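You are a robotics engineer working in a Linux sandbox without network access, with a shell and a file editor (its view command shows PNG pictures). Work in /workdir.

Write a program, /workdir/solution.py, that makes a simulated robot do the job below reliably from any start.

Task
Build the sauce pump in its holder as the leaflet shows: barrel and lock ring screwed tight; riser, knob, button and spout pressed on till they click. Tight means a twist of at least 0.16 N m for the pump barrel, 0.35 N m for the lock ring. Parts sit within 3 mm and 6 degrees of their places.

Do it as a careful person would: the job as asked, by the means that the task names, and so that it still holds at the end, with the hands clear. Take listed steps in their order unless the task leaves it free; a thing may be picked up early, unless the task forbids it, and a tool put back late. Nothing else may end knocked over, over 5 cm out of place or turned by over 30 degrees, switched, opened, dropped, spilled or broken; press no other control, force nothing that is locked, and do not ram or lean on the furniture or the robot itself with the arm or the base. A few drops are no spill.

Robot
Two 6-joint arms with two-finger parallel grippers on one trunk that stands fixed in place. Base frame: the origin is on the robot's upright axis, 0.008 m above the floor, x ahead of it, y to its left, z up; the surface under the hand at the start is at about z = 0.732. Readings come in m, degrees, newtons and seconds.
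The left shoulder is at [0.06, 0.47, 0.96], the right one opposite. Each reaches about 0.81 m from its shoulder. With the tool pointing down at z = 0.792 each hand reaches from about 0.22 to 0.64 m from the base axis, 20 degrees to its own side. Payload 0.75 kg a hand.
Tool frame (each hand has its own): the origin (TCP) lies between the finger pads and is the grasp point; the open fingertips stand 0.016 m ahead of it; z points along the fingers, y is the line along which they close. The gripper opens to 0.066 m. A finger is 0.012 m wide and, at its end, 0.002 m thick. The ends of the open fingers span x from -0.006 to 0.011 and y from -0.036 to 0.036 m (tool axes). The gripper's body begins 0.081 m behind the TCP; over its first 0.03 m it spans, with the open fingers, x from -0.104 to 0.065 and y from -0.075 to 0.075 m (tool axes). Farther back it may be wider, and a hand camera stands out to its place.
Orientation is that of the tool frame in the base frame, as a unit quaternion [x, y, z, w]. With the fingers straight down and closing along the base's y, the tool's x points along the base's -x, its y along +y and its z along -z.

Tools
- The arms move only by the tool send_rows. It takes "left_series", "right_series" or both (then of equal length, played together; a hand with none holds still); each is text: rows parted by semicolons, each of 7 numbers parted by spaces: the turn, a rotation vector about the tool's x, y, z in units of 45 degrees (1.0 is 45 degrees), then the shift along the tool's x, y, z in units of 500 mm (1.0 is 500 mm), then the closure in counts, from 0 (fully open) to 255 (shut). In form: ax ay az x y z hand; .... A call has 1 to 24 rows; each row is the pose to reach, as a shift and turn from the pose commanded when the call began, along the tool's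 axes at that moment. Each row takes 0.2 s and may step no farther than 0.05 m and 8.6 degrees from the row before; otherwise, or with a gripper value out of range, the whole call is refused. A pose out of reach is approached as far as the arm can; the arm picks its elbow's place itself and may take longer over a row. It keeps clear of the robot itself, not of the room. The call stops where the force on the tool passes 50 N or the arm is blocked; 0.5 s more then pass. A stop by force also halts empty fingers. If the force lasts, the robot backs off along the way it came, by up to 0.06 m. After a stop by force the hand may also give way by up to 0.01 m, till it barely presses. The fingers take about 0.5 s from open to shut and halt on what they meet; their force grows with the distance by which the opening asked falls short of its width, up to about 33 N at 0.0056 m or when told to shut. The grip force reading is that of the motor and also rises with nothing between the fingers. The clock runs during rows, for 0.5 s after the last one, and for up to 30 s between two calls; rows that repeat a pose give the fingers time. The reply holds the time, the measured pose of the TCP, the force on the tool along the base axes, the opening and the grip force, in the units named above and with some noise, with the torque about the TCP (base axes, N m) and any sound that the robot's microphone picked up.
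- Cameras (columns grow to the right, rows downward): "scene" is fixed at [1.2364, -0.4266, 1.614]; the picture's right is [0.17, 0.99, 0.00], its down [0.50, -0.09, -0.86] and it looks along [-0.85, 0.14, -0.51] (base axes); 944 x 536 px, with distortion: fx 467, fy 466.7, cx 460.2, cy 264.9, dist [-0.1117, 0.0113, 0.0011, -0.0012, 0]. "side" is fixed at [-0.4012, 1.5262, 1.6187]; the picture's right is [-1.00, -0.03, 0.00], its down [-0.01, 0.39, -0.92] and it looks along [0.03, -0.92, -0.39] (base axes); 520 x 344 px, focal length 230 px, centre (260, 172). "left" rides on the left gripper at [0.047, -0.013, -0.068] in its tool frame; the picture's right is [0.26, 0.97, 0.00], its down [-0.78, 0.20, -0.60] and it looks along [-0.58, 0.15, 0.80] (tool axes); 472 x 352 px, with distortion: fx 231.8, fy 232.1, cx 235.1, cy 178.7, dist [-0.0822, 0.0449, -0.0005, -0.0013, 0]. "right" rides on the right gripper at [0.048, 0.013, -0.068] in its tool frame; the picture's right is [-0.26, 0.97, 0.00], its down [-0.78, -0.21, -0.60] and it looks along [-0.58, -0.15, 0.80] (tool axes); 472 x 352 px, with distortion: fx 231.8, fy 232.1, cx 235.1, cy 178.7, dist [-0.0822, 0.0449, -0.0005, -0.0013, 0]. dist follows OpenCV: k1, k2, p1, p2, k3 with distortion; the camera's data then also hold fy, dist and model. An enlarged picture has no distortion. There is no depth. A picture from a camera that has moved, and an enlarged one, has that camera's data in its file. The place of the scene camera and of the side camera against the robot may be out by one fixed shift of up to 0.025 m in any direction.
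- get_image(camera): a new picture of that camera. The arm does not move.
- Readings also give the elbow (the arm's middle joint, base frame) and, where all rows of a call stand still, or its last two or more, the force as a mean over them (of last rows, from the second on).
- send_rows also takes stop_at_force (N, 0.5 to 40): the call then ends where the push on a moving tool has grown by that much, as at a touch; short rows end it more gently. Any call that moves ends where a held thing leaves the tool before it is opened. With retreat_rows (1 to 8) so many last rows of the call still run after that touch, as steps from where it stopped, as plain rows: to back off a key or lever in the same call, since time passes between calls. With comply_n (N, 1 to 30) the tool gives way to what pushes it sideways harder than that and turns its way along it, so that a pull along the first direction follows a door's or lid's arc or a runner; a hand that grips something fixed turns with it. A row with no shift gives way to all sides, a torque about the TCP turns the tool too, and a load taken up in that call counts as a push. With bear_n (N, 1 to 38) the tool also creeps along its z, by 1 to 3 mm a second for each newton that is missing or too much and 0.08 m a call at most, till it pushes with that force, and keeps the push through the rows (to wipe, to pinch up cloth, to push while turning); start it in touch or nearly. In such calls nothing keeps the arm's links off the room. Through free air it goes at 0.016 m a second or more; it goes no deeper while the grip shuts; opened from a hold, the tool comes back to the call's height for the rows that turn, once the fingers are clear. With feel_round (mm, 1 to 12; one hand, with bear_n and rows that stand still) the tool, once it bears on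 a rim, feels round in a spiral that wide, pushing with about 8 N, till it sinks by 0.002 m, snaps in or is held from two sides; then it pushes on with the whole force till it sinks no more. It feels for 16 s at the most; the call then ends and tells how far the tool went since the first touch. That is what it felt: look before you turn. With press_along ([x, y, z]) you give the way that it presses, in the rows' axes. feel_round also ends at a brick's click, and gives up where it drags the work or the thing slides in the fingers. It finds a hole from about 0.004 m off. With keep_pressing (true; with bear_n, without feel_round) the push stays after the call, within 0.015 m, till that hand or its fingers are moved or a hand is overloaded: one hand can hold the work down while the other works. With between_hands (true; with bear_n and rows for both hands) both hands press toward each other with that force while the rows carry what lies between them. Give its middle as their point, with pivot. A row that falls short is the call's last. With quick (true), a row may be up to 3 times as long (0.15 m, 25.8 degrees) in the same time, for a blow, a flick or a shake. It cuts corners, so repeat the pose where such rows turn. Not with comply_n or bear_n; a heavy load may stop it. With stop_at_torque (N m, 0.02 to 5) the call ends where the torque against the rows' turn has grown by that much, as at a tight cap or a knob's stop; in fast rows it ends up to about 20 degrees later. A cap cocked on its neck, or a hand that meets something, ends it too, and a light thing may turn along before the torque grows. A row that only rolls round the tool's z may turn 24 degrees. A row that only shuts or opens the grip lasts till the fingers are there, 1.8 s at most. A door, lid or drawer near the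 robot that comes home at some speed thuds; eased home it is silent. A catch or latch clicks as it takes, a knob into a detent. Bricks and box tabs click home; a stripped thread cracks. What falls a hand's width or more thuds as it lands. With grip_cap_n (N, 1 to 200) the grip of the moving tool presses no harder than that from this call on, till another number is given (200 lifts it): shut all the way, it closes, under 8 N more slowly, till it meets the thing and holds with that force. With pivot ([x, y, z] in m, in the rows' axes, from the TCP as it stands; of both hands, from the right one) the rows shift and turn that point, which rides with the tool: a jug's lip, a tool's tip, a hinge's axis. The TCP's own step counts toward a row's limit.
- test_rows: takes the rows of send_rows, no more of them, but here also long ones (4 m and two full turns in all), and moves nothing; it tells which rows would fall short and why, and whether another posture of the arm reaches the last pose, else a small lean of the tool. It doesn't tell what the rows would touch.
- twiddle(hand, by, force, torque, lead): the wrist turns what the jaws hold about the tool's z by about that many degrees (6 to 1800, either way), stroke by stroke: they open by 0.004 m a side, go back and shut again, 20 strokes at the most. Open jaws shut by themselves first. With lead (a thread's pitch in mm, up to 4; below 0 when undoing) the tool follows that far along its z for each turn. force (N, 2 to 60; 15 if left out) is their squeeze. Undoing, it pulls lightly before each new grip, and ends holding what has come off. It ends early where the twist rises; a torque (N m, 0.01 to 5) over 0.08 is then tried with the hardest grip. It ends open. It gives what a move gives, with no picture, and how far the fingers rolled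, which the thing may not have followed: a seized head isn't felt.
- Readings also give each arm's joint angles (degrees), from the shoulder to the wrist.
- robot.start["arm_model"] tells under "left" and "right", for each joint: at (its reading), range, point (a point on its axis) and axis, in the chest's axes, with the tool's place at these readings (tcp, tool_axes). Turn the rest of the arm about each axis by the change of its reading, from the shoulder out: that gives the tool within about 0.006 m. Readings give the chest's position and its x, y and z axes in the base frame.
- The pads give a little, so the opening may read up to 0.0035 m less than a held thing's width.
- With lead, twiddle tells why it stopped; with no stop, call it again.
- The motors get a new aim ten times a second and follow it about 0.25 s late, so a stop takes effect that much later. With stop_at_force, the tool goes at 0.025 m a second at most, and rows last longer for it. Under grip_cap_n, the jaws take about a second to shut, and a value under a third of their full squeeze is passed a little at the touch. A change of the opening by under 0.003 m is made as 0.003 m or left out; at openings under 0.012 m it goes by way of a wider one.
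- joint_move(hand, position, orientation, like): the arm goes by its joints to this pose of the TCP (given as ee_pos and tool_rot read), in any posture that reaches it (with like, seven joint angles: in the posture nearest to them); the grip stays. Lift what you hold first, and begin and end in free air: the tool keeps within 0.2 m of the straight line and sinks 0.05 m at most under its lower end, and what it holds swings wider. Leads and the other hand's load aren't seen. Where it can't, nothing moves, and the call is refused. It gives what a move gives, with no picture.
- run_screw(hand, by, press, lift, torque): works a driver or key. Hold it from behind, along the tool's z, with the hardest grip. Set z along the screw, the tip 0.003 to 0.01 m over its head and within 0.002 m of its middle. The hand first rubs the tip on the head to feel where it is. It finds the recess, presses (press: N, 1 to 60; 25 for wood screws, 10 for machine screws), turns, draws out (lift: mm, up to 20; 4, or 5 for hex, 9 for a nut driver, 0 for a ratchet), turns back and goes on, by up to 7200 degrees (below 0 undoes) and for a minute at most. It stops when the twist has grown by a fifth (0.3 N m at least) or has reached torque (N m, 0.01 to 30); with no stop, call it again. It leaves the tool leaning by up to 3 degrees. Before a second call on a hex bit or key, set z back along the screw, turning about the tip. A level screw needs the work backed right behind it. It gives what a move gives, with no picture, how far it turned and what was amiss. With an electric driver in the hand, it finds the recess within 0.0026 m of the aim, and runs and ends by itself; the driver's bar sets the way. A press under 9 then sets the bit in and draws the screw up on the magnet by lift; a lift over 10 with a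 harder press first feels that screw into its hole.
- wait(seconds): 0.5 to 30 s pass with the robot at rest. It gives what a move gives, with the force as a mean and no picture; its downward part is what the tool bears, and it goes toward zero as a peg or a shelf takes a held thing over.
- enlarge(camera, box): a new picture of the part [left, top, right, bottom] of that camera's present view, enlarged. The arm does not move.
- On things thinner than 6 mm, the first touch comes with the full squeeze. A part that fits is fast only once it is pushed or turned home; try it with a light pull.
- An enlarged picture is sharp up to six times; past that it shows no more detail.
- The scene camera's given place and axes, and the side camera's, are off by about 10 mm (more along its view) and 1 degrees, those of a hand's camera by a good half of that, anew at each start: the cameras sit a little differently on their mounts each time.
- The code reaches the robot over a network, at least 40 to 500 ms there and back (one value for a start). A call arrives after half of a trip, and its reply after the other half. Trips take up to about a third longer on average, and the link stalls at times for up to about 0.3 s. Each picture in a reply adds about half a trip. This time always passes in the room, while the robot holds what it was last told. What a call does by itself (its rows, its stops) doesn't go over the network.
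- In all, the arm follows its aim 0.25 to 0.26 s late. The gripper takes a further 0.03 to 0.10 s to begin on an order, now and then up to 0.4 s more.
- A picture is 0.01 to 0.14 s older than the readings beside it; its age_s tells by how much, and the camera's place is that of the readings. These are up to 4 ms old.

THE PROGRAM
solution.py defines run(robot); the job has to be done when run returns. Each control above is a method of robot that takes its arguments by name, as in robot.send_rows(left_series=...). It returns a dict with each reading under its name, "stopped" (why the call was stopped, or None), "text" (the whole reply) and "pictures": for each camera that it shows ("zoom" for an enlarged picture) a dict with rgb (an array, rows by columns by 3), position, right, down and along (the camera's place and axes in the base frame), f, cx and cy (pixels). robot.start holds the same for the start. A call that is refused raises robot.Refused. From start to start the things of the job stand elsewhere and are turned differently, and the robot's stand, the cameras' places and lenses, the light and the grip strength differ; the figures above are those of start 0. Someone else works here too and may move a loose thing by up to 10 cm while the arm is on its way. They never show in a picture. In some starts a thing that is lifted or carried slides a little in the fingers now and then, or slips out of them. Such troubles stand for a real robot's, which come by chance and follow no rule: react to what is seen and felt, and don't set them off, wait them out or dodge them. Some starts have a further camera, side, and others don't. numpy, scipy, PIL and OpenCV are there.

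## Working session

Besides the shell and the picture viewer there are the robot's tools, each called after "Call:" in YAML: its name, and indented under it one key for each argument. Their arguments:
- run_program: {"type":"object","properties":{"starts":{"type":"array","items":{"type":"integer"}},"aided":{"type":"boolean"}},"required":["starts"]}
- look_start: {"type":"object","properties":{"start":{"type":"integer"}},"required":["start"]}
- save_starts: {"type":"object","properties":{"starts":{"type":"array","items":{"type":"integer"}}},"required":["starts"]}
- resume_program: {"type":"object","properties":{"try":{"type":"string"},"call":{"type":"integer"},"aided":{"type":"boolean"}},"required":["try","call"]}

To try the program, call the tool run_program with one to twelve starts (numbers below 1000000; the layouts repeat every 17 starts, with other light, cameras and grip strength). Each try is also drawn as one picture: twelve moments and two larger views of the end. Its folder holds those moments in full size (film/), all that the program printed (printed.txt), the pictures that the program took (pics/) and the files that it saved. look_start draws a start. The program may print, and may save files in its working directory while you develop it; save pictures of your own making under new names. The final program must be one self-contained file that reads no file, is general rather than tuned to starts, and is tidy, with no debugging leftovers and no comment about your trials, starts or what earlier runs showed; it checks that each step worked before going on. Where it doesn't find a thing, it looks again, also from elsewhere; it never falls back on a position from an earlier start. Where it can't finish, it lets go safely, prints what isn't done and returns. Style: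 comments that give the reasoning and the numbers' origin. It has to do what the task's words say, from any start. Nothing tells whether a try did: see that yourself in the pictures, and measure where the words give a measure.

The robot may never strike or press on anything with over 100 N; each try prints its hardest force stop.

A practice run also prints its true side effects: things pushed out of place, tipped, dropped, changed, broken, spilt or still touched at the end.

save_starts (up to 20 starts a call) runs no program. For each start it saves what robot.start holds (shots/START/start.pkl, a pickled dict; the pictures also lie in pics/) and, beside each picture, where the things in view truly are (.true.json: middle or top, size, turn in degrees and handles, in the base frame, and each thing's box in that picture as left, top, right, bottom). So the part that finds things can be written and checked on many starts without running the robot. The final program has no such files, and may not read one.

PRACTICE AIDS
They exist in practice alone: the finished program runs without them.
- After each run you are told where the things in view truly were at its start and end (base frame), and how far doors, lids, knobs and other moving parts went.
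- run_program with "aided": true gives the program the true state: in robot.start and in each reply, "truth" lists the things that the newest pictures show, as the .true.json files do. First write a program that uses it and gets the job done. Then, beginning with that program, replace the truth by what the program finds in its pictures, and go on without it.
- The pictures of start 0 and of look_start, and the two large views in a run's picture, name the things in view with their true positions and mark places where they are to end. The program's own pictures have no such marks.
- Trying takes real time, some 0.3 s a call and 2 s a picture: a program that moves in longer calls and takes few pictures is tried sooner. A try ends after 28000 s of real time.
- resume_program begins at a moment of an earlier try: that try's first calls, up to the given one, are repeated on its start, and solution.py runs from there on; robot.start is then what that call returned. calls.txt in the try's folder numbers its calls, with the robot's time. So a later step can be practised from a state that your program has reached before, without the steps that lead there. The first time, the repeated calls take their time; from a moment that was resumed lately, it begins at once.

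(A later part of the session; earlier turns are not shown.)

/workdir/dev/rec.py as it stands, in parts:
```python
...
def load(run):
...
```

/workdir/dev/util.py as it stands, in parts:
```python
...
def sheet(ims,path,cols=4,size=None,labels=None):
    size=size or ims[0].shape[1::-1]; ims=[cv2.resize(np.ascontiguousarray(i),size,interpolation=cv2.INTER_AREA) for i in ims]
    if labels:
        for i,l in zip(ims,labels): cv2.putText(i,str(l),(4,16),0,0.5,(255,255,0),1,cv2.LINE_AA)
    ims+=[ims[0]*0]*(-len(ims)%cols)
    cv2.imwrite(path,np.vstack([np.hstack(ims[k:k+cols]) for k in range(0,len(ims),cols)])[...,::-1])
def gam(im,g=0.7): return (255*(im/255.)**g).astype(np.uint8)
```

```bash
cd /workdir && cat src/c_view.py src/d_calibrate.py dev/build.py dev/rec.py dev/util.py dev/exp_model.py
```

```text
# ---------------------------------------------------------------- pictures

def given_place(picture):
    """The camera's pose as the robot reckons it (x right, y down, z along)."""
    u, _, v = np.linalg.svd(np.column_stack([picture["right"], picture["down"], picture["along"]]))
    return pose(u @ v, picture["position"])


class View:
    """A picture of a hand camera, with its true place."""

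    def __init__(self, picture, arm, motors=None):
        self.arm, self.gap, self.rgb = arm, arm.gap, picture["rgb"]
        self.focal = np.array([picture["f"], picture.get("fy", picture["f"])])
        self.centre = np.array([picture["cx"], picture["cy"]])
        self.dist = np.array(picture.get("dist", np.zeros(5)), float)
        self.motors = arm.solve(given_place(picture) @ inverse(arm.given_mount))[0] if motors is None else motors
        self.locate()

    def locate(self):
        self.tool = self.arm.forward(self.motors + self.arm.offset)
        self.place = self.tool @ self.arm.mount
        self.eye = self.place[:3, 3]

    def project(self, points):
        """Pixels of points; those behind the camera or far off its axis come out beyond the picture."""
        local = (points - self.eye) @ self.place[:3, :3]
        depth = np.maximum(local[..., 2], 1e-3)
        x, y = local[..., 0] / depth, local[..., 1] / depth
        if self.dist.any():
            k1, k2, p1, p2, k3 = self.dist
            r2 = np.minimum(x * x + y * y, 2.2)
            scale = 1 + r2 * (k1 + r2 * (k2 + r2 * k3))
            x, y = (x * scale + 2 * p1 * x * y + p2 * (r2 + 2 * x * x),
                    y * scale + 2 * p2 * x * y + p1 * (r2 + 2 * y * y))
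        return np.stack([x, y], -1) * self.focal + self.centre

    def rays(self, pixels):
        """Directions in the camera's own axes."""
        matrix = np.array([[self.focal[0], 0, self.centre[0]], [0, self.focal[1], self.centre[1]], [0, 0, 1]])
        flat = cv2.undistortPointsIter(np.asarray(pixels, float).reshape(-1, 1, 2), matrix, self.dist,
                                       None, None, (cv2.TERM_CRITERIA_COUNT, 12, 0)).reshape(-1, 2)
        return np.c_[flat, np.ones(len(flat))]

    def contains(self, pixels, margin=2):
        size = np.array(self.rgb.shape[1::-1])
        return np.all((pixels >= margin) & (pixels <= size - 1 - margin), axis=-1)


# ---------------------------------------------------------------- calibration
# The readings are off mainly by a fixed error in each joint and in each camera's mount. The veins of the table
# top, seen from many postures, must fall on one plane: that gives these errors and the table's height.

def vein_features(view, clear, table):
    """SIFT features of the table top as seen from straight above: their places, descriptors and rays."""
    cell, half = 0.0012, 0.30
    foot = view.eye + 0.12 * unit(view.place[:3, 2] * [1, 1, 0])
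    x, y = np.meshgrid(np.arange(max(foot[0] - half, 0.2), min(foot[0] + half, 0.8), cell),
                       np.arange(foot[1] - half, foot[1] + half, cell), indexing="ij")
    grid = np.stack([x, y, np.full_like(x, table)], -1)
    pixels = view.project(grid).astype(np.float32)
    steep = (view.eye[2] - table) > 0.55 * np.linalg.norm(grid - view.eye, axis=-1)
    usable = cv2.remap(clear, pixels, None, cv2.INTER_NEAREST) * steep
    grey = cv2.remap(view.rgb.sum(-1, dtype=np.float32), pixels, None, cv2.INTER_CUBIC,
                     borderMode=cv2.BORDER_REPLICATE)
    grey = np.log(grey.clip(30))
    grey = np.clip(128 + 400 * (grey - cv2.blur(grey, (41, 41))), 0, 255).astype(np.uint8)
    sift = cv2.SIFT_create(contrastThreshold=0.03)
    keys = sift.detect(grey, cv2.erode(usable.astype(np.uint8), np.ones((7, 7))))
    keys, descriptors = sift.compute(grey, sorted(keys, key=lambda key: -key.response)[:700])
    if len(keys) < 20:
        return None
    # SIFT finds features on a doubled picture and reports them a quarter pixel too far.
    cells = np.array([key.pt[::-1] for key in keys]) - 0.25
    places = np.c_[grid[0, 0, :2] + cells * cell, np.full(len(keys), table)]
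    return places, descriptors, view.rays(view.project(places))


def vein_matches(views, table):
    """For each feature seen twice: the numbers of the two views and the two rays."""
    features = []
    for view in views:
        features.append(vein_features(view, view.clear, table))
    matches = []
    for i, a in enumerate(features):
        for j, b in enumerate(features[:i]):
            if a is None or b is None:
                continue
            # Errors of 6 degrees move a point by up to 4 cm in each view.
            cost = np.where(cdist(a[0], b[0]) < 0.08, 2 - 2 * unit(a[1]) @ unit(b[1]).T, 4)
            best, second = np.partition(cost, 1, axis=1)[:, :2].T
            rows = np.nonzero((best < 0.55 * second) & (second < 4))[0]
            if len(rows) < 10:
                continue
            columns = cost[rows].argmin(1)
            _, inliers = cv2.findHomography(a[0][rows, :2], b[0][columns, :2], cv2.RANSAC, 0.0015)
            if inliers is not None and inliers.sum() >= 10:
                keep = inliers.ravel() > 0
                matches += [(i, j, p, q) for p, q in zip(a[2][rows[keep]], b[2][columns[keep]])]
    return [np.array(column) for column in zip(*matches)]


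def calibrate(arms, views, table):
    """Fit joint offsets and camera mounts. Returns the table's height and the median miss of the matches."""
    first, second, rays_a, rays_b = vein_matches(views, table)
    # Spread of each unknown: joints 2 degrees, mount 6 mm and 0.6 degrees, table 15 mm.
    spread = np.r_[np.tile([0.035] * 6 + [0.006] * 3 + [0.01] * 3, len(arms)), 0.015]
    # All matches of a view share its encoder steps, so busy views must not outweigh the others.
    load = np.bincount(np.r_[first, second], minlength=len(views))
    weight = 1 / (0.0005 * np.sqrt(1 + (load[first] + load[second]) / 60))

    def misses(x):
        for arm, own in zip(arms, x[:-1].reshape(-1, 12)):
            arm.offset = own[:6]
            arm.mount = pose(rot(own[9:]) @ arm.given_mount[:3, :3], arm.given_mount[:3, 3] + own[6:9])
        for view in views:
            view.locate()
        places, height, spots = np.array([view.place for view in views]), table + x[-1], []
        for index, rays in ((first, rays_a), (second, rays_b)):
            eyes, ways = places[index, :3, 3], np.einsum("nij,nj->ni", places[index, :3, :3], rays)
            spots.append(eyes[:, :2] + ways[:, :2] * ((height - eyes[:, 2]) / ways[:, 2])[:, None])
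        return (spots[0] - spots[1]) * 0.3 / (places[:, 2, 3].mean() - height)

    x = np.zeros(len(spread))
    for tolerance in (0.03, 0.01, 0.004, 0.002, 0.001, 0.001, 0.001, 0.001):
        miss = misses(x)
        slopes = np.stack([misses(x + 1e-5 * step) - miss for step in np.eye(len(x))], -1) / 1e-5
        trust = (weight / np.sqrt(1 + (np.linalg.norm(miss, axis=1) / tolerance) ** 2))[:, None]
        a = np.vstack([(slopes * trust[..., None]).reshape(-1, len(x)), np.diag(1 / spread)])
        x = x - np.linalg.lstsq(a, np.r_[(miss * trust).ravel(), x / spread], rcond=None)[0]
    return table + x[-1], float(np.median(np.linalg.norm(misses(x), axis=1)))
"""python3 dev/build.py [main file]: concatenates src/*.py (and an experiment's main) into solution.py and dev/sol.py"""
import sys,glob
src=''.join(open(f).read() for f in sorted(glob.glob('/workdir/src/*.py')))
open('/workdir/dev/sol.py','w').write(src)
if len(sys.argv)>1:
    src+="\n\nimport sys\nsys.path.insert(0,'/workdir/dev')\nfrom rec import Rec\n"+open(sys.argv[1]).read()
open('/workdir/solution.py','w').write(src)
"""Development only: a robot wrapper that logs every call and reply."""
import pickle, numpy as np, cv2
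class Rec:
    def __init__(s, robot):
        s._r=robot; s.start=robot.start; s.Refused=robot.Refused
        s._f=open('log.pkl','wb'); s._put('start',{},robot.start)
    def _put(s,name,kw,r):
        r=dict(r)
        if r.get('pictures'):
            r['pictures']={c:{**p,'rgb':cv2.imencode('.png',p['rgb'])[1]} for c,p in r['pictures'].items()}
        pickle.dump((name,kw,r),s._f); s._f.flush()
    def note(s,tag,**kw):
        pickle.dump(('note',dict(tag=tag,**kw),{}),s._f); s._f.flush()
    def __getattr__(s,name):
        def f(**kw):
            r=getattr(s._r,name)(**kw); s._put(name,kw,r); return r
        return f
def load(run):
    import glob
    p=run if '/' in str(run) else glob.glob(f'/workdir/runs/{int(run):03d}_*')[0]
    out=[]
    with open(p+'/log.pkl','rb') as f:
        while True:
            try: n,kw,r=pickle.load(f)
            except Exception: break
            for c,pic in (r.get('pictures') or {}).items(): pic['rgb']=cv2.imdecode(pic['rgb'],cv2.IMREAD_COLOR)
            out.append((n,kw,r))
    return out
import cv2, numpy as np
def sheet(ims,path,cols=4,size=None,labels=None):
    size=size or ims[0].shape[1::-1]; ims=[cv2.resize(np.ascontiguousarray(i),size,interpolation=cv2.INTER_AREA) for i in ims]
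    if labels:
        for i,l in zip(ims,labels): cv2.putText(i,str(l),(4,16),0,0.5,(255,255,0),1,cv2.LINE_AA)
    ims+=[ims[0]*0]*(-len(ims)%cols)
    cv2.imwrite(path,np.vstack([np.hstack(ims[k:k+cols]) for k in range(0,len(ims),cols)])[...,::-1])
def gam(im,g=0.7): return (255*(im/255.)**g).astype(np.uint8)
import pickle,time
def run(robot):
    robot=Rec(robot); rng=np.random.default_rng(1)
    arms=[Arm(robot,'left'),Arm(robot,'right')]
    park=lambda a:a.swing(tool_pose([0.3,0.5*a.side,1.05],0,0))
    for a in arms: park(a)
    views=[]
    for a in arms:
        vs=[]
        while len(vs)<16:
            p=np.array([rng.uniform(0.28,0.55),a.side*rng.uniform(-0.05,0.42),rng.uniform(0.92,1.02)])
            T=tool_pose(p,bearing(p-a.shoulder)+rng.uniform(-50,50),rng.uniform(-25,15),rng.uniform(-130,130))
            if not a.reaches(T): continue
            a.swing(T); vs.append(a.picture())
        g=np.percentile([v.rgb.max(-1) for v in vs],75,axis=0)
        for v in vs: v.clear=cv2.erode((g>80).astype(np.uint8),np.ones((9,9)))
        views+=vs; park(a)
    t=time.time(); table,miss=calibrate(arms,views,0.738); print(table,miss,time.time()-t)
    for a in arms: print(np.degrees(a.offset).round(2),((a.mount-a.given_mount)[:3,3]*1e3).round(1))
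    out=[]
    def keep(tag,v): out.append(dict(tag=tag,rgb=v.rgb,place=v.place,focal=v.focal,centre=v.centre,dist=v.dist,tool=v.tool,gap=v.gap,arm=v.arm.name,tools=[a.tool for a in arms],gaps=[a.gap for a in arms]))
    def lookpose(a,X,head,ang,dist,beta):
        T=tool_pose([0,0,0],head,ang-beta); d=rot_z(head)@rot_y(-ang)@-UP
        return shifted(T,X-d*dist-T[:3,:3]@a.mount[:3,3])
    def hop(a,T):
        a.move(shifted(a.tool,[0,0,max(0,0.95-a.tool[2,3])])) if a.reaches(shifted(a.tool,[0,0,max(0,0.95-a.tool[2,3])])) else None
        U=shifted(T,[0,0,max(0,0.95-T[2,3])])
        if a.reaches(U): a.swing(U)
        a.swing(T)
    things=robot.start['truth']+[dict(name='holder',centre=[0.475,0.03,0.74],size=[.18,.13,.02]),dict(name='board',centre=[0.553,-0.225,0.743],size=[.21,.09,.02])]
    seen=set()
    for a in arms:
        for th in things:
            X=np.array(th['centre']); n=th['name']
            if n in seen or (X[1]>0)!=(a.side>0): continue
            seen.add(n); r=max(th['size'])/2; dist=0.2 if r<0.06 else 0.27
            for ang,beta,dh in((5,15,0),(40,18,-35),(66,18,10)):
                for e in(0,15,-15,30,-30,45,-45,70,-70):
                    T=lookpose(a,X,bearing(X-a.shoulder)+dh+e,ang,dist,beta)
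                    if a.reaches(T) and (T[:3,3]+T[:3,2]*-0.07)[0]>0.22:
                        hop(a,T); c=a.tool@a.mount
                        keep(n,a.close_up(X+r*np.array([c[:3,0],-c[:3,0],c[:3,1],-c[:3,1]]),1.3)); break
        hop(a,tool_pose([0.3,0.5*a.side,1.05],0,0))
    L,R=arms
    for a in arms:
        a.swing(tool_pose([0.4,0.35*a.side,0.9],0,0))
        for g in(0.066,0.044,0.022,0):
            a.set_gap(g); robot.wait(seconds=0.5); a.read(robot.wait(seconds=0.5)); print(g,a.gap); keep('own',a.picture())
        a.set_gap(0.066)
    X=np.array([0.42,0.06,0.98])
    for head,lean,g in((-90,0,0.066),(-90,0,0),(0,0,0.066),(-45,0,0.066),(-90,45,0.066)):
        L.swing(tool_pose(X,head,lean)); L.set_gap(g)
        R.swing(lookpose(R,X+[0,0,0.03],90,85,0.3,30)); c=R.tool@R.mount
        keep('grip',R.close_up(X+[0,0,0.06]+0.09*np.array([c[:3,0],-c[:3,0],c[:3,1],-c[:3,1]]),1))
        keep('tips',R.close_up(X+[0,0,0.02]+0.04*np.array([c[:3,0],-c[:3,0],c[:3,1],-c[:3,1]]),1))
    pickle.dump(dict(out=out,table=table,cal=[(a.offset,a.mount) for a in arms]),open('model.pkl','wb'))
```

```bash
cd /workdir && cat tmp/tab.py && python3 tmp/tab.py | head -70 && cat shots/0/pics/*left*.true.json | head -60; ls tmp
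```

```text
import json,glob,collections
D=collections.defaultdict(list)
for i in range(17):
    seen={}
    for f in sorted(glob.glob(f'/workdir/shots/{i}/pics/*.true.json')):
        for x in json.load(open(f))['things']:
            seen[(x['name'],tuple(x['centre']))]=x
    for (n,c),x in seen.items(): D[n].append((i,x))
for n,l in D.items():
    print(n,l[0][1]['size'])
    print('   ',' '.join(f"{i}:({x['centre'][0]:.2f},{x['centre'][1]:.2f},y{x['yaw']:.0f}"+(f",t{x['tilt']}" if x['tilt'] else '')+")" for i,x in l))
valve block [0.112, 0.056, 0.034]
    0:(0.31,0.31,y107) 1:(0.37,0.32,y-160) 2:(0.34,0.46,y86) 3:(0.42,0.46,y-66) 4:(0.33,-0.04,y70) 5:(0.59,0.27,y-100) 6:(0.33,0.12,y147) 7:(0.35,0.15,y-64) 8:(0.31,0.05,y79) 9:(0.33,-0.08,y-172) 10:(0.31,-0.09,y78) 11:(0.35,-0.08,y-169) 12:(0.35,0.16,y91) 13:(0.45,0.20,y-169) 14:(0.40,0.38,y-12) 15:(0.44,0.13,y-175) 16:(0.37,0.22,y-174)
valve ball [0.016, 0.016, 0.016]
    0:(0.62,-0.13,y30) 0:(0.64,-0.22,y-135) 1:(0.62,-0.51,y-11) 1:(0.47,-0.42,y-49) 2:(0.34,-0.36,y-137) 2:(0.55,0.07,y-60) 3:(0.34,-0.14,y-179) 3:(0.48,-0.01,y97) 4:(0.45,-0.42,y-127) 4:(0.30,-0.28,y42) 5:(0.52,0.05,y45) 5:(0.56,-0.12,y167) 6:(0.69,-0.18,y-163) 7:(0.37,-0.04,y-123) 7:(0.44,-0.27,y-52) 8:(0.37,-0.37,y-35,t67) 8:(0.52,-0.12,y-116) 9:(0.58,-0.36,y154) 9:(0.57,-0.15,y12) 10:(0.36,-0.47,y-161) 10:(0.58,-0.46,y149) 11:(0.33,-0.46,y150) 12:(0.33,-0.41,y46) 12:(0.72,-0.36,y-154) 13:(0.42,-0.38,y129) 13:(0.58,-0.15,y-141) 14:(0.54,-0.05,y4) 15:(0.65,-0.16,y-8) 15:(0.61,-0.08,y-56) 16:(0.48,-0.07,y67)
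return spring [0.034, 0.034, 0.045]
    0:(0.58,0.16,y159) 1:(0.39,0.10,y63) 2:(0.59,0.20,y-46) 3:(0.53,0.41,y-74) 4:(0.42,0.38,y138) 5:(0.35,0.14,y123) 6:(0.52,0.29,y164) 7:(0.41,0.45,y103) 8:(0.55,0.17,y-98) 9:(0.36,0.10,y-36) 10:(0.38,0.04,y-23) 11:(0.49,0.13,y71) 12:(0.73,0.28,y34) 13:(0.59,0.10,y54) 14:(0.55,0.26,y8) 15:(0.65,0.20,y157) 16:(0.40,0.30,y-105)
piston [0.035, 0.035, 0.106]
    0:(0.40,-0.06,y-65) 1:(0.31,0.12,y-115) 2:(0.45,0.34,y13) 3:(0.34,0.38,y-61) 4:(0.45,0.15,y158) 5:(0.62,0.17,y170) 6:(0.39,0.23,y126) 7:(0.58,0.24,y-44) 8:(0.51,0.09,y20) 9:(0.29,0.05,y-24) 10:(0.45,0.07,y-131) 11:(0.59,0.00,y-140) 12:(0.50,0.21,y-104) 13:(0.41,0.40,y-79) 14:(0.45,0.25,y-152) 15:(0.49,0.27,y12) 16:(0.60,-0.06,y-12)
rod guide [0.042, 0.042, 0.024]
    0:(0.35,0.15,y177) 1:(0.35,0.02,y40) 2:(0.31,0.20,y-73) 3:(0.42,0.63,y-86) 4:(0.32,0.09,y-134) 5:(0.30,0.22,y-91) 6:(0.65,0.09,y29) 7:(0.33,0.34,y128) 8:(0.41,0.17,y-103) 9:(0.30,0.18,y175) 10:(0.26,0.09,y-172) 11:(0.41,0.16,y19) 12:(0.62,0.10,y-77) 13:(0.40,0.31,y29) 14:(0.61,0.14,y41) 15:(0.55,0.15,y-95) 16:(0.58,0.13,y-50)
pump lid [0.15, 0.15, 0.014]
    0:(0.37,-0.19,y-90) 1:(0.40,-0.26,y-97) 2:(0.38,-0.11,y178) 3:(0.34,0.09,y173) 4:(0.42,-0.21,y-93) 5:(0.37,-0.11,y-71) 6:(0.44,-0.22,y96) 7:(0.38,-0.14,y-95) 8:(0.37,-0.25,y88) 9:(0.35,-0.29,y-145) 10:(0.38,-0.35,y79) 11:(0.39,-0.32,y-139) 12:(0.40,-0.21,y-93) 13:(0.40,-0.23,y-102) 14:(0.38,-0.12,y103) 15:(0.40,-0.25,y-82) 16:(0.35,-0.18,y148)
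portion ring [0.024, 0.024, 0.009]
    0:(0.25,-0.09,y17) 0:(0.45,-0.29,y-92) 1:(0.32,-0.37,y12) 1:(0.35,-0.04,y-12) 2:(0.24,-0.19,y-87) 2:(0.43,-0.22,y175) 3:(0.47,0.04,y-35) 3:(0.38,-0.04,y-107) 4:(0.30,-0.21,y44) 4:(0.50,-0.38,y-108) 5:(0.38,-0.28,y13) 5:(0.48,-0.26,y-152) 6:(0.39,-0.40,y-5) 6:(0.33,-0.27,y-50) 7:(0.37,-0.26,y-135) 7:(0.39,0.02,y172) 8:(0.48,-0.39,y-99) 8:(0.37,-0.37,y-76) 9:(0.53,-0.21,y-99) 9:(0.30,-0.47,y-168) 10:(0.33,-0.59,y-146) 10:(0.56,-0.64,y-152) 11:(0.44,-0.61,y170) 12:(0.27,-0.23,y-4) 12:(0.45,-0.46,y-132) 13:(0.37,-0.43,y-78) 14:(0.36,-0.34,y-86) 14:(0.40,-0.25,y-156) 15:(0.32,-0.54,y-85) 16:(0.32,-0.37,y98) 16:(0.44,-0.34,y167)
pump barrel [0.054, 0.054, 0.101]
    0:(0.31,0.05,y-131,t86) 1:(0.52,0.17,y8,t86) 2:(0.33,0.09,y69,t86) 3:(0.40,0.30,y-176,t86) 4:(0.60,-0.08,y-1,t86) 5:(0.31,0.32,y146,t86) 6:(0.29,0.34,y70,t86) 7:(0.45,0.34,y76,t86) 8:(0.41,0.09,y-168,t86) 9:(0.47,0.29,y-96,t86) 10:(0.37,0.23,y-160,t86) 11:(0.45,0.00,y92,t86) 12:(0.45,0.10,y-162,t86) 13:(0.65,0.27,y9,t86) 14:(0.35,0.12,y12,t86) 15:(0.33,-0.04,y-61,t86) 16:(0.33,0.06,y21,t86)
riser pipe [0.032, 0.032, 0.109]
    0:(0.59,-0.04,y12,t87) 1:(0.67,-0.30,y-95,t87) 2:(0.36,-0.29,y-10,t87) 3:(0.51,0.30,y148,t84) 4:(0.44,-0.05,y-144,t87) 5:(0.60,-0.05,y33,t81) 6:(0.35,-0.08,y-60,t87) 7:(0.33,-0.40,y0,t87) 8:(0.71,-0.29,y-154,t87) 9:(0.46,-0.08,y168,t90) 10:(0.43,-0.08,y-17,t92) 11:(0.36,-0.54,y-6,t87) 12:(0.65,-0.07,y-53,t87) 13:(0.39,-0.05,y170,t87) 14:(0.60,-0.06,y-119,t90) 15:(0.36,-0.45,y18,t87) 16:(0.59,-0.40,y24,t87)
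lock ring [0.057, 0.057, 0.022]
    0:(0.48,0.35,y-135) 1:(0.39,0.22,y177) 2:(0.51,0.26,y-152) 3:(0.28,0.26,y-123) 4:(0.32,0.22,y-34) 5:(0.45,0.46,y114) 6:(0.46,0.15,y-100) 7:(0.63,-0.02,y142) 8:(0.63,0.02,y146) 9:(0.56,0.15,y112) 10:(0.58,-0.02,y-62) 11:(0.52,0.24,y43) 12:(0.34,-0.07,y-98) 13:(0.63,-0.05,y125) 14:(0.42,0.48,y146) 15:(0.62,0.07,y-95) 16:(0.32,0.32,y17)
pump knob [0.042, 0.042, 0.023]
    0:(0.32,-0.05,y-128) 1:(0.62,-0.45,y-88) 2:(0.64,-0.22,y58) 3:(0.53,-0.29,y23) 4:(0.32,-0.40,y-94) 5:(0.47,-0.41,y-5) 6:(0.77,-0.41,y149) 7:(0.55,-0.39,y-97) 8:(0.65,-0.10,y60) 9:(0.63,-0.39,y-158) 10:(0.77,-0.47,y119) 11:(0.64,-0.15,y115) 12:(0.35,-0.35,y-29) 13:(0.27,-0.35,y116) 14:(0.32,-0.29,y-83) 15:(0.57,-0.16,y-141) 16:(0.47,-0.49,y-155)
colour button [0.026, 0.026, 0.015]
    0:(0.65,-0.37,y115) 1:(0.28,-0.20,y-137) 2:(0.63,-0.13,y-15) 3:(0.43,-0.03,y128) 4:(0.68,-0.29,y57) 5:(0.60,-0.32,y-90) 6:(0.32,-0.32,y124) 7:(0.68,-0.16,y121) 8:(0.48,-0.47,y-101) 9:(0.67,-0.30,y88) 10:(0.36,-0.52,y115) 11:(0.52,-0.49,y161) 12:(0.54,-0.14,y54) 13:(0.37,-0.51,y109) 14:(0.41,-0.30,y-72) 15:(0.39,-0.37,y69) 16:(0.67,-0.13,y91)
spout [0.069, 0.027, 0.034]
    0:(0.62,-0.29,y-27,t90) 1:(0.55,0.01,y-179,t90) 2:(0.51,-0.39,y1,t90) 3:(0.64,0.17,y-101,t90) 4:(0.61,0.11,y-75,t90) 5:(0.57,0.14,y104,t180) 6:(0.60,-0.12,y120,t90) 7:(0.28,-0.29,y-7,t90) 8:(0.51,-0.33,y-61,t90) 9:(0.42,-0.48,y-137,t90) 10:(0.57,-0.18,y122,t90) 11:(0.52,-0.68,y-172,t90) 12:(0.27,-0.49,y-153,t90) 13:(0.58,-0.26,y-76,t90) 14:(0.45,0.04,y14,t90) 15:(0.64,-0.31,y-105,t72) 16:(0.72,-0.26,y-124,t90)
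drying board [0.21, 0.09, 0.022]
    1:(0.55,-0.29,y-92) 2:(0.53,-0.16,y-90) 3:(0.57,-0.06,y-83) 4:(0.57,-0.26,y-87) 6:(0.59,-0.30,y-84) 7:(0.54,-0.23,y-95) 8:(0.59,-0.31,y-88) 9:(0.54,-0.39,y-87) 10:(0.55,-0.47,y-91) 11:(0.60,-0.44,y-87) 12:(0.55,-0.29,y-95) 13:(0.56,-0.30,y-84) 14:(0.57,-0.15,y-91) 16:(0.56,-0.22,y-90)
pump leaflet [0.42, 0.193, 0.265]
    5:(0.80,0.17,y-88) 16:(0.73,0.20,y-91)
{"time_s": 0.0, "things": [{"name": "valve block", "centre": [0.311, 0.306, 0.749], "size": [0.112, 0.056, 0.034], "yaw": 107.0, "tilt": 0, "foot_top_z": [0.732, 0.766], "box": [280, 9, 385, 67]}, {"name": "valve ball", "centre": [0.617, -0.13, 0.74], "size": [0.016, 0.016, 0.016], "yaw": 30.0, "tilt": 0, "foot_top_z": [0.732, 0.748]}, {"name": "valve ball", "centre": [0.635, -0.217, 0.74], "size": [0.016, 0.016, 0.016], "yaw": -135.0, "tilt": 0, "foot_top_z": [0.732, 0.748]}, {"name": "return spring", "centre": [0.582, 0.163, 0.754], "size": [0.034, 0.034, 0.045], "yaw": 159.0, "tilt": 0, "foot_top_z": [0.732, 0.777], "box": [176, 180, 200, 211]}, {"name": "piston", "centre": [0.398, -0.056, 0.785], "size": [0.035, 0.035, 0.106], "yaw": -65.0, "tilt": 0, "foot_top_z": [0.732, 0.838], "box": [-13, 29, 49, 66]}, {"name": "rod guide", "centre": [0.35, 0.151, 0.744], "size": [0.042, 0.042, 0.024], "yaw": 177.0, "tilt": 0, "foot_top_z": [0.732, 0.756], "box": [179, 23, 213, 62]}, {"name": "pump lid", "centre": [0.369, -0.186, 0.739], "size": [0.15, 0.15, 0.014], "yaw": -90.0, "tilt": 0, "foot_top_z": [0.732, 0.746]}, {"name": "portion ring", "centre": [0.251, -0.091, 0.736], "size": [0.024, 0.024, 0.009], "yaw": 17.0, "tilt": 0, "foot_top_z": [0.732, 0.741]}, {"name": "portion ring", "centre": [0.447, -0.294, 0.736], "size": [0.024, 0.024, 0.009], "yaw": -92.0, "tilt": 0, "foot_top_z":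 [0.732, 0.741]}, {"name": "pump barrel", "centre": [0.311, 0.051, 0.757], "size": [0.054, 0.054, 0.101], "yaw": -131.0, "tilt": 86, "foot_top_z": [0.726, 0.788], "box": [92, -2, 154, 39]}, {"name": "riser pipe", "centre": [0.595, -0.039, 0.747], "size": [0.032, 0.032, 0.109], "yaw": 12.0, "tilt": 87, "foot_top_z": [0.728, 0.765]}, {"name": "lock ring", "centre": [0.484, 0.354, 0.743], "size": [0.057, 0.057, 0.022], "yaw": -135.0, "tilt": 0, "foot_top_z": [0.732, 0.754], "box": [293, 144, 329, 180]}, {"name": "pump knob", "centre": [0.324, -0.052, 0.743], "size": [0.042, 0.042, 0.023], "yaw": -128.0, "tilt": 0, "foot_top_z": [0.732, 0.755]}, {"name": "colour button", "centre": [0.645, -0.374, 0.739], "size": [0.026, 0.026, 0.015], "yaw": 115.0, "tilt": 0, "foot_top_z": [0.732, 0.747]}, {"name": "spout", "centre": [0.619, -0.291, 0.746], "size": [0.069, 0.027, 0.034], "yaw": -27.0, "tilt": 90, "foot_top_z": [0.722, 0.77]}]}a.png
all_scene_a.png
all_scene_b.png
an1.py
an2.py
an3.py
g.png
leaf0.png
leaf1.png
m0.png
m1.png
m2.png
o1
o2
tab.py
tops.png
tops.py
```

```bash
cd /workdir && python3 - <<'E'
import pickle,sys
sys.path.insert(0,'dev')
from util import *
M=pickle.load(open('runs/009_start0/model.pkl','rb'))
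o=M['out']
sheet([gam(x['rgb']) for x in o[:12]],'tmp/a.png',cols=4,size=(472,351),labels=range(12))
sheet([gam(x['rgb']) for x in o[12:24]],'tmp/b.png',cols=4,size=(472,351),labels=range(12,24))
sheet([gam(x['rgb']) for x in o[24:39]],'tmp/c.png',cols=4,size=(472,351),labels=range(24,39))
E
```

```text
(no output)
```

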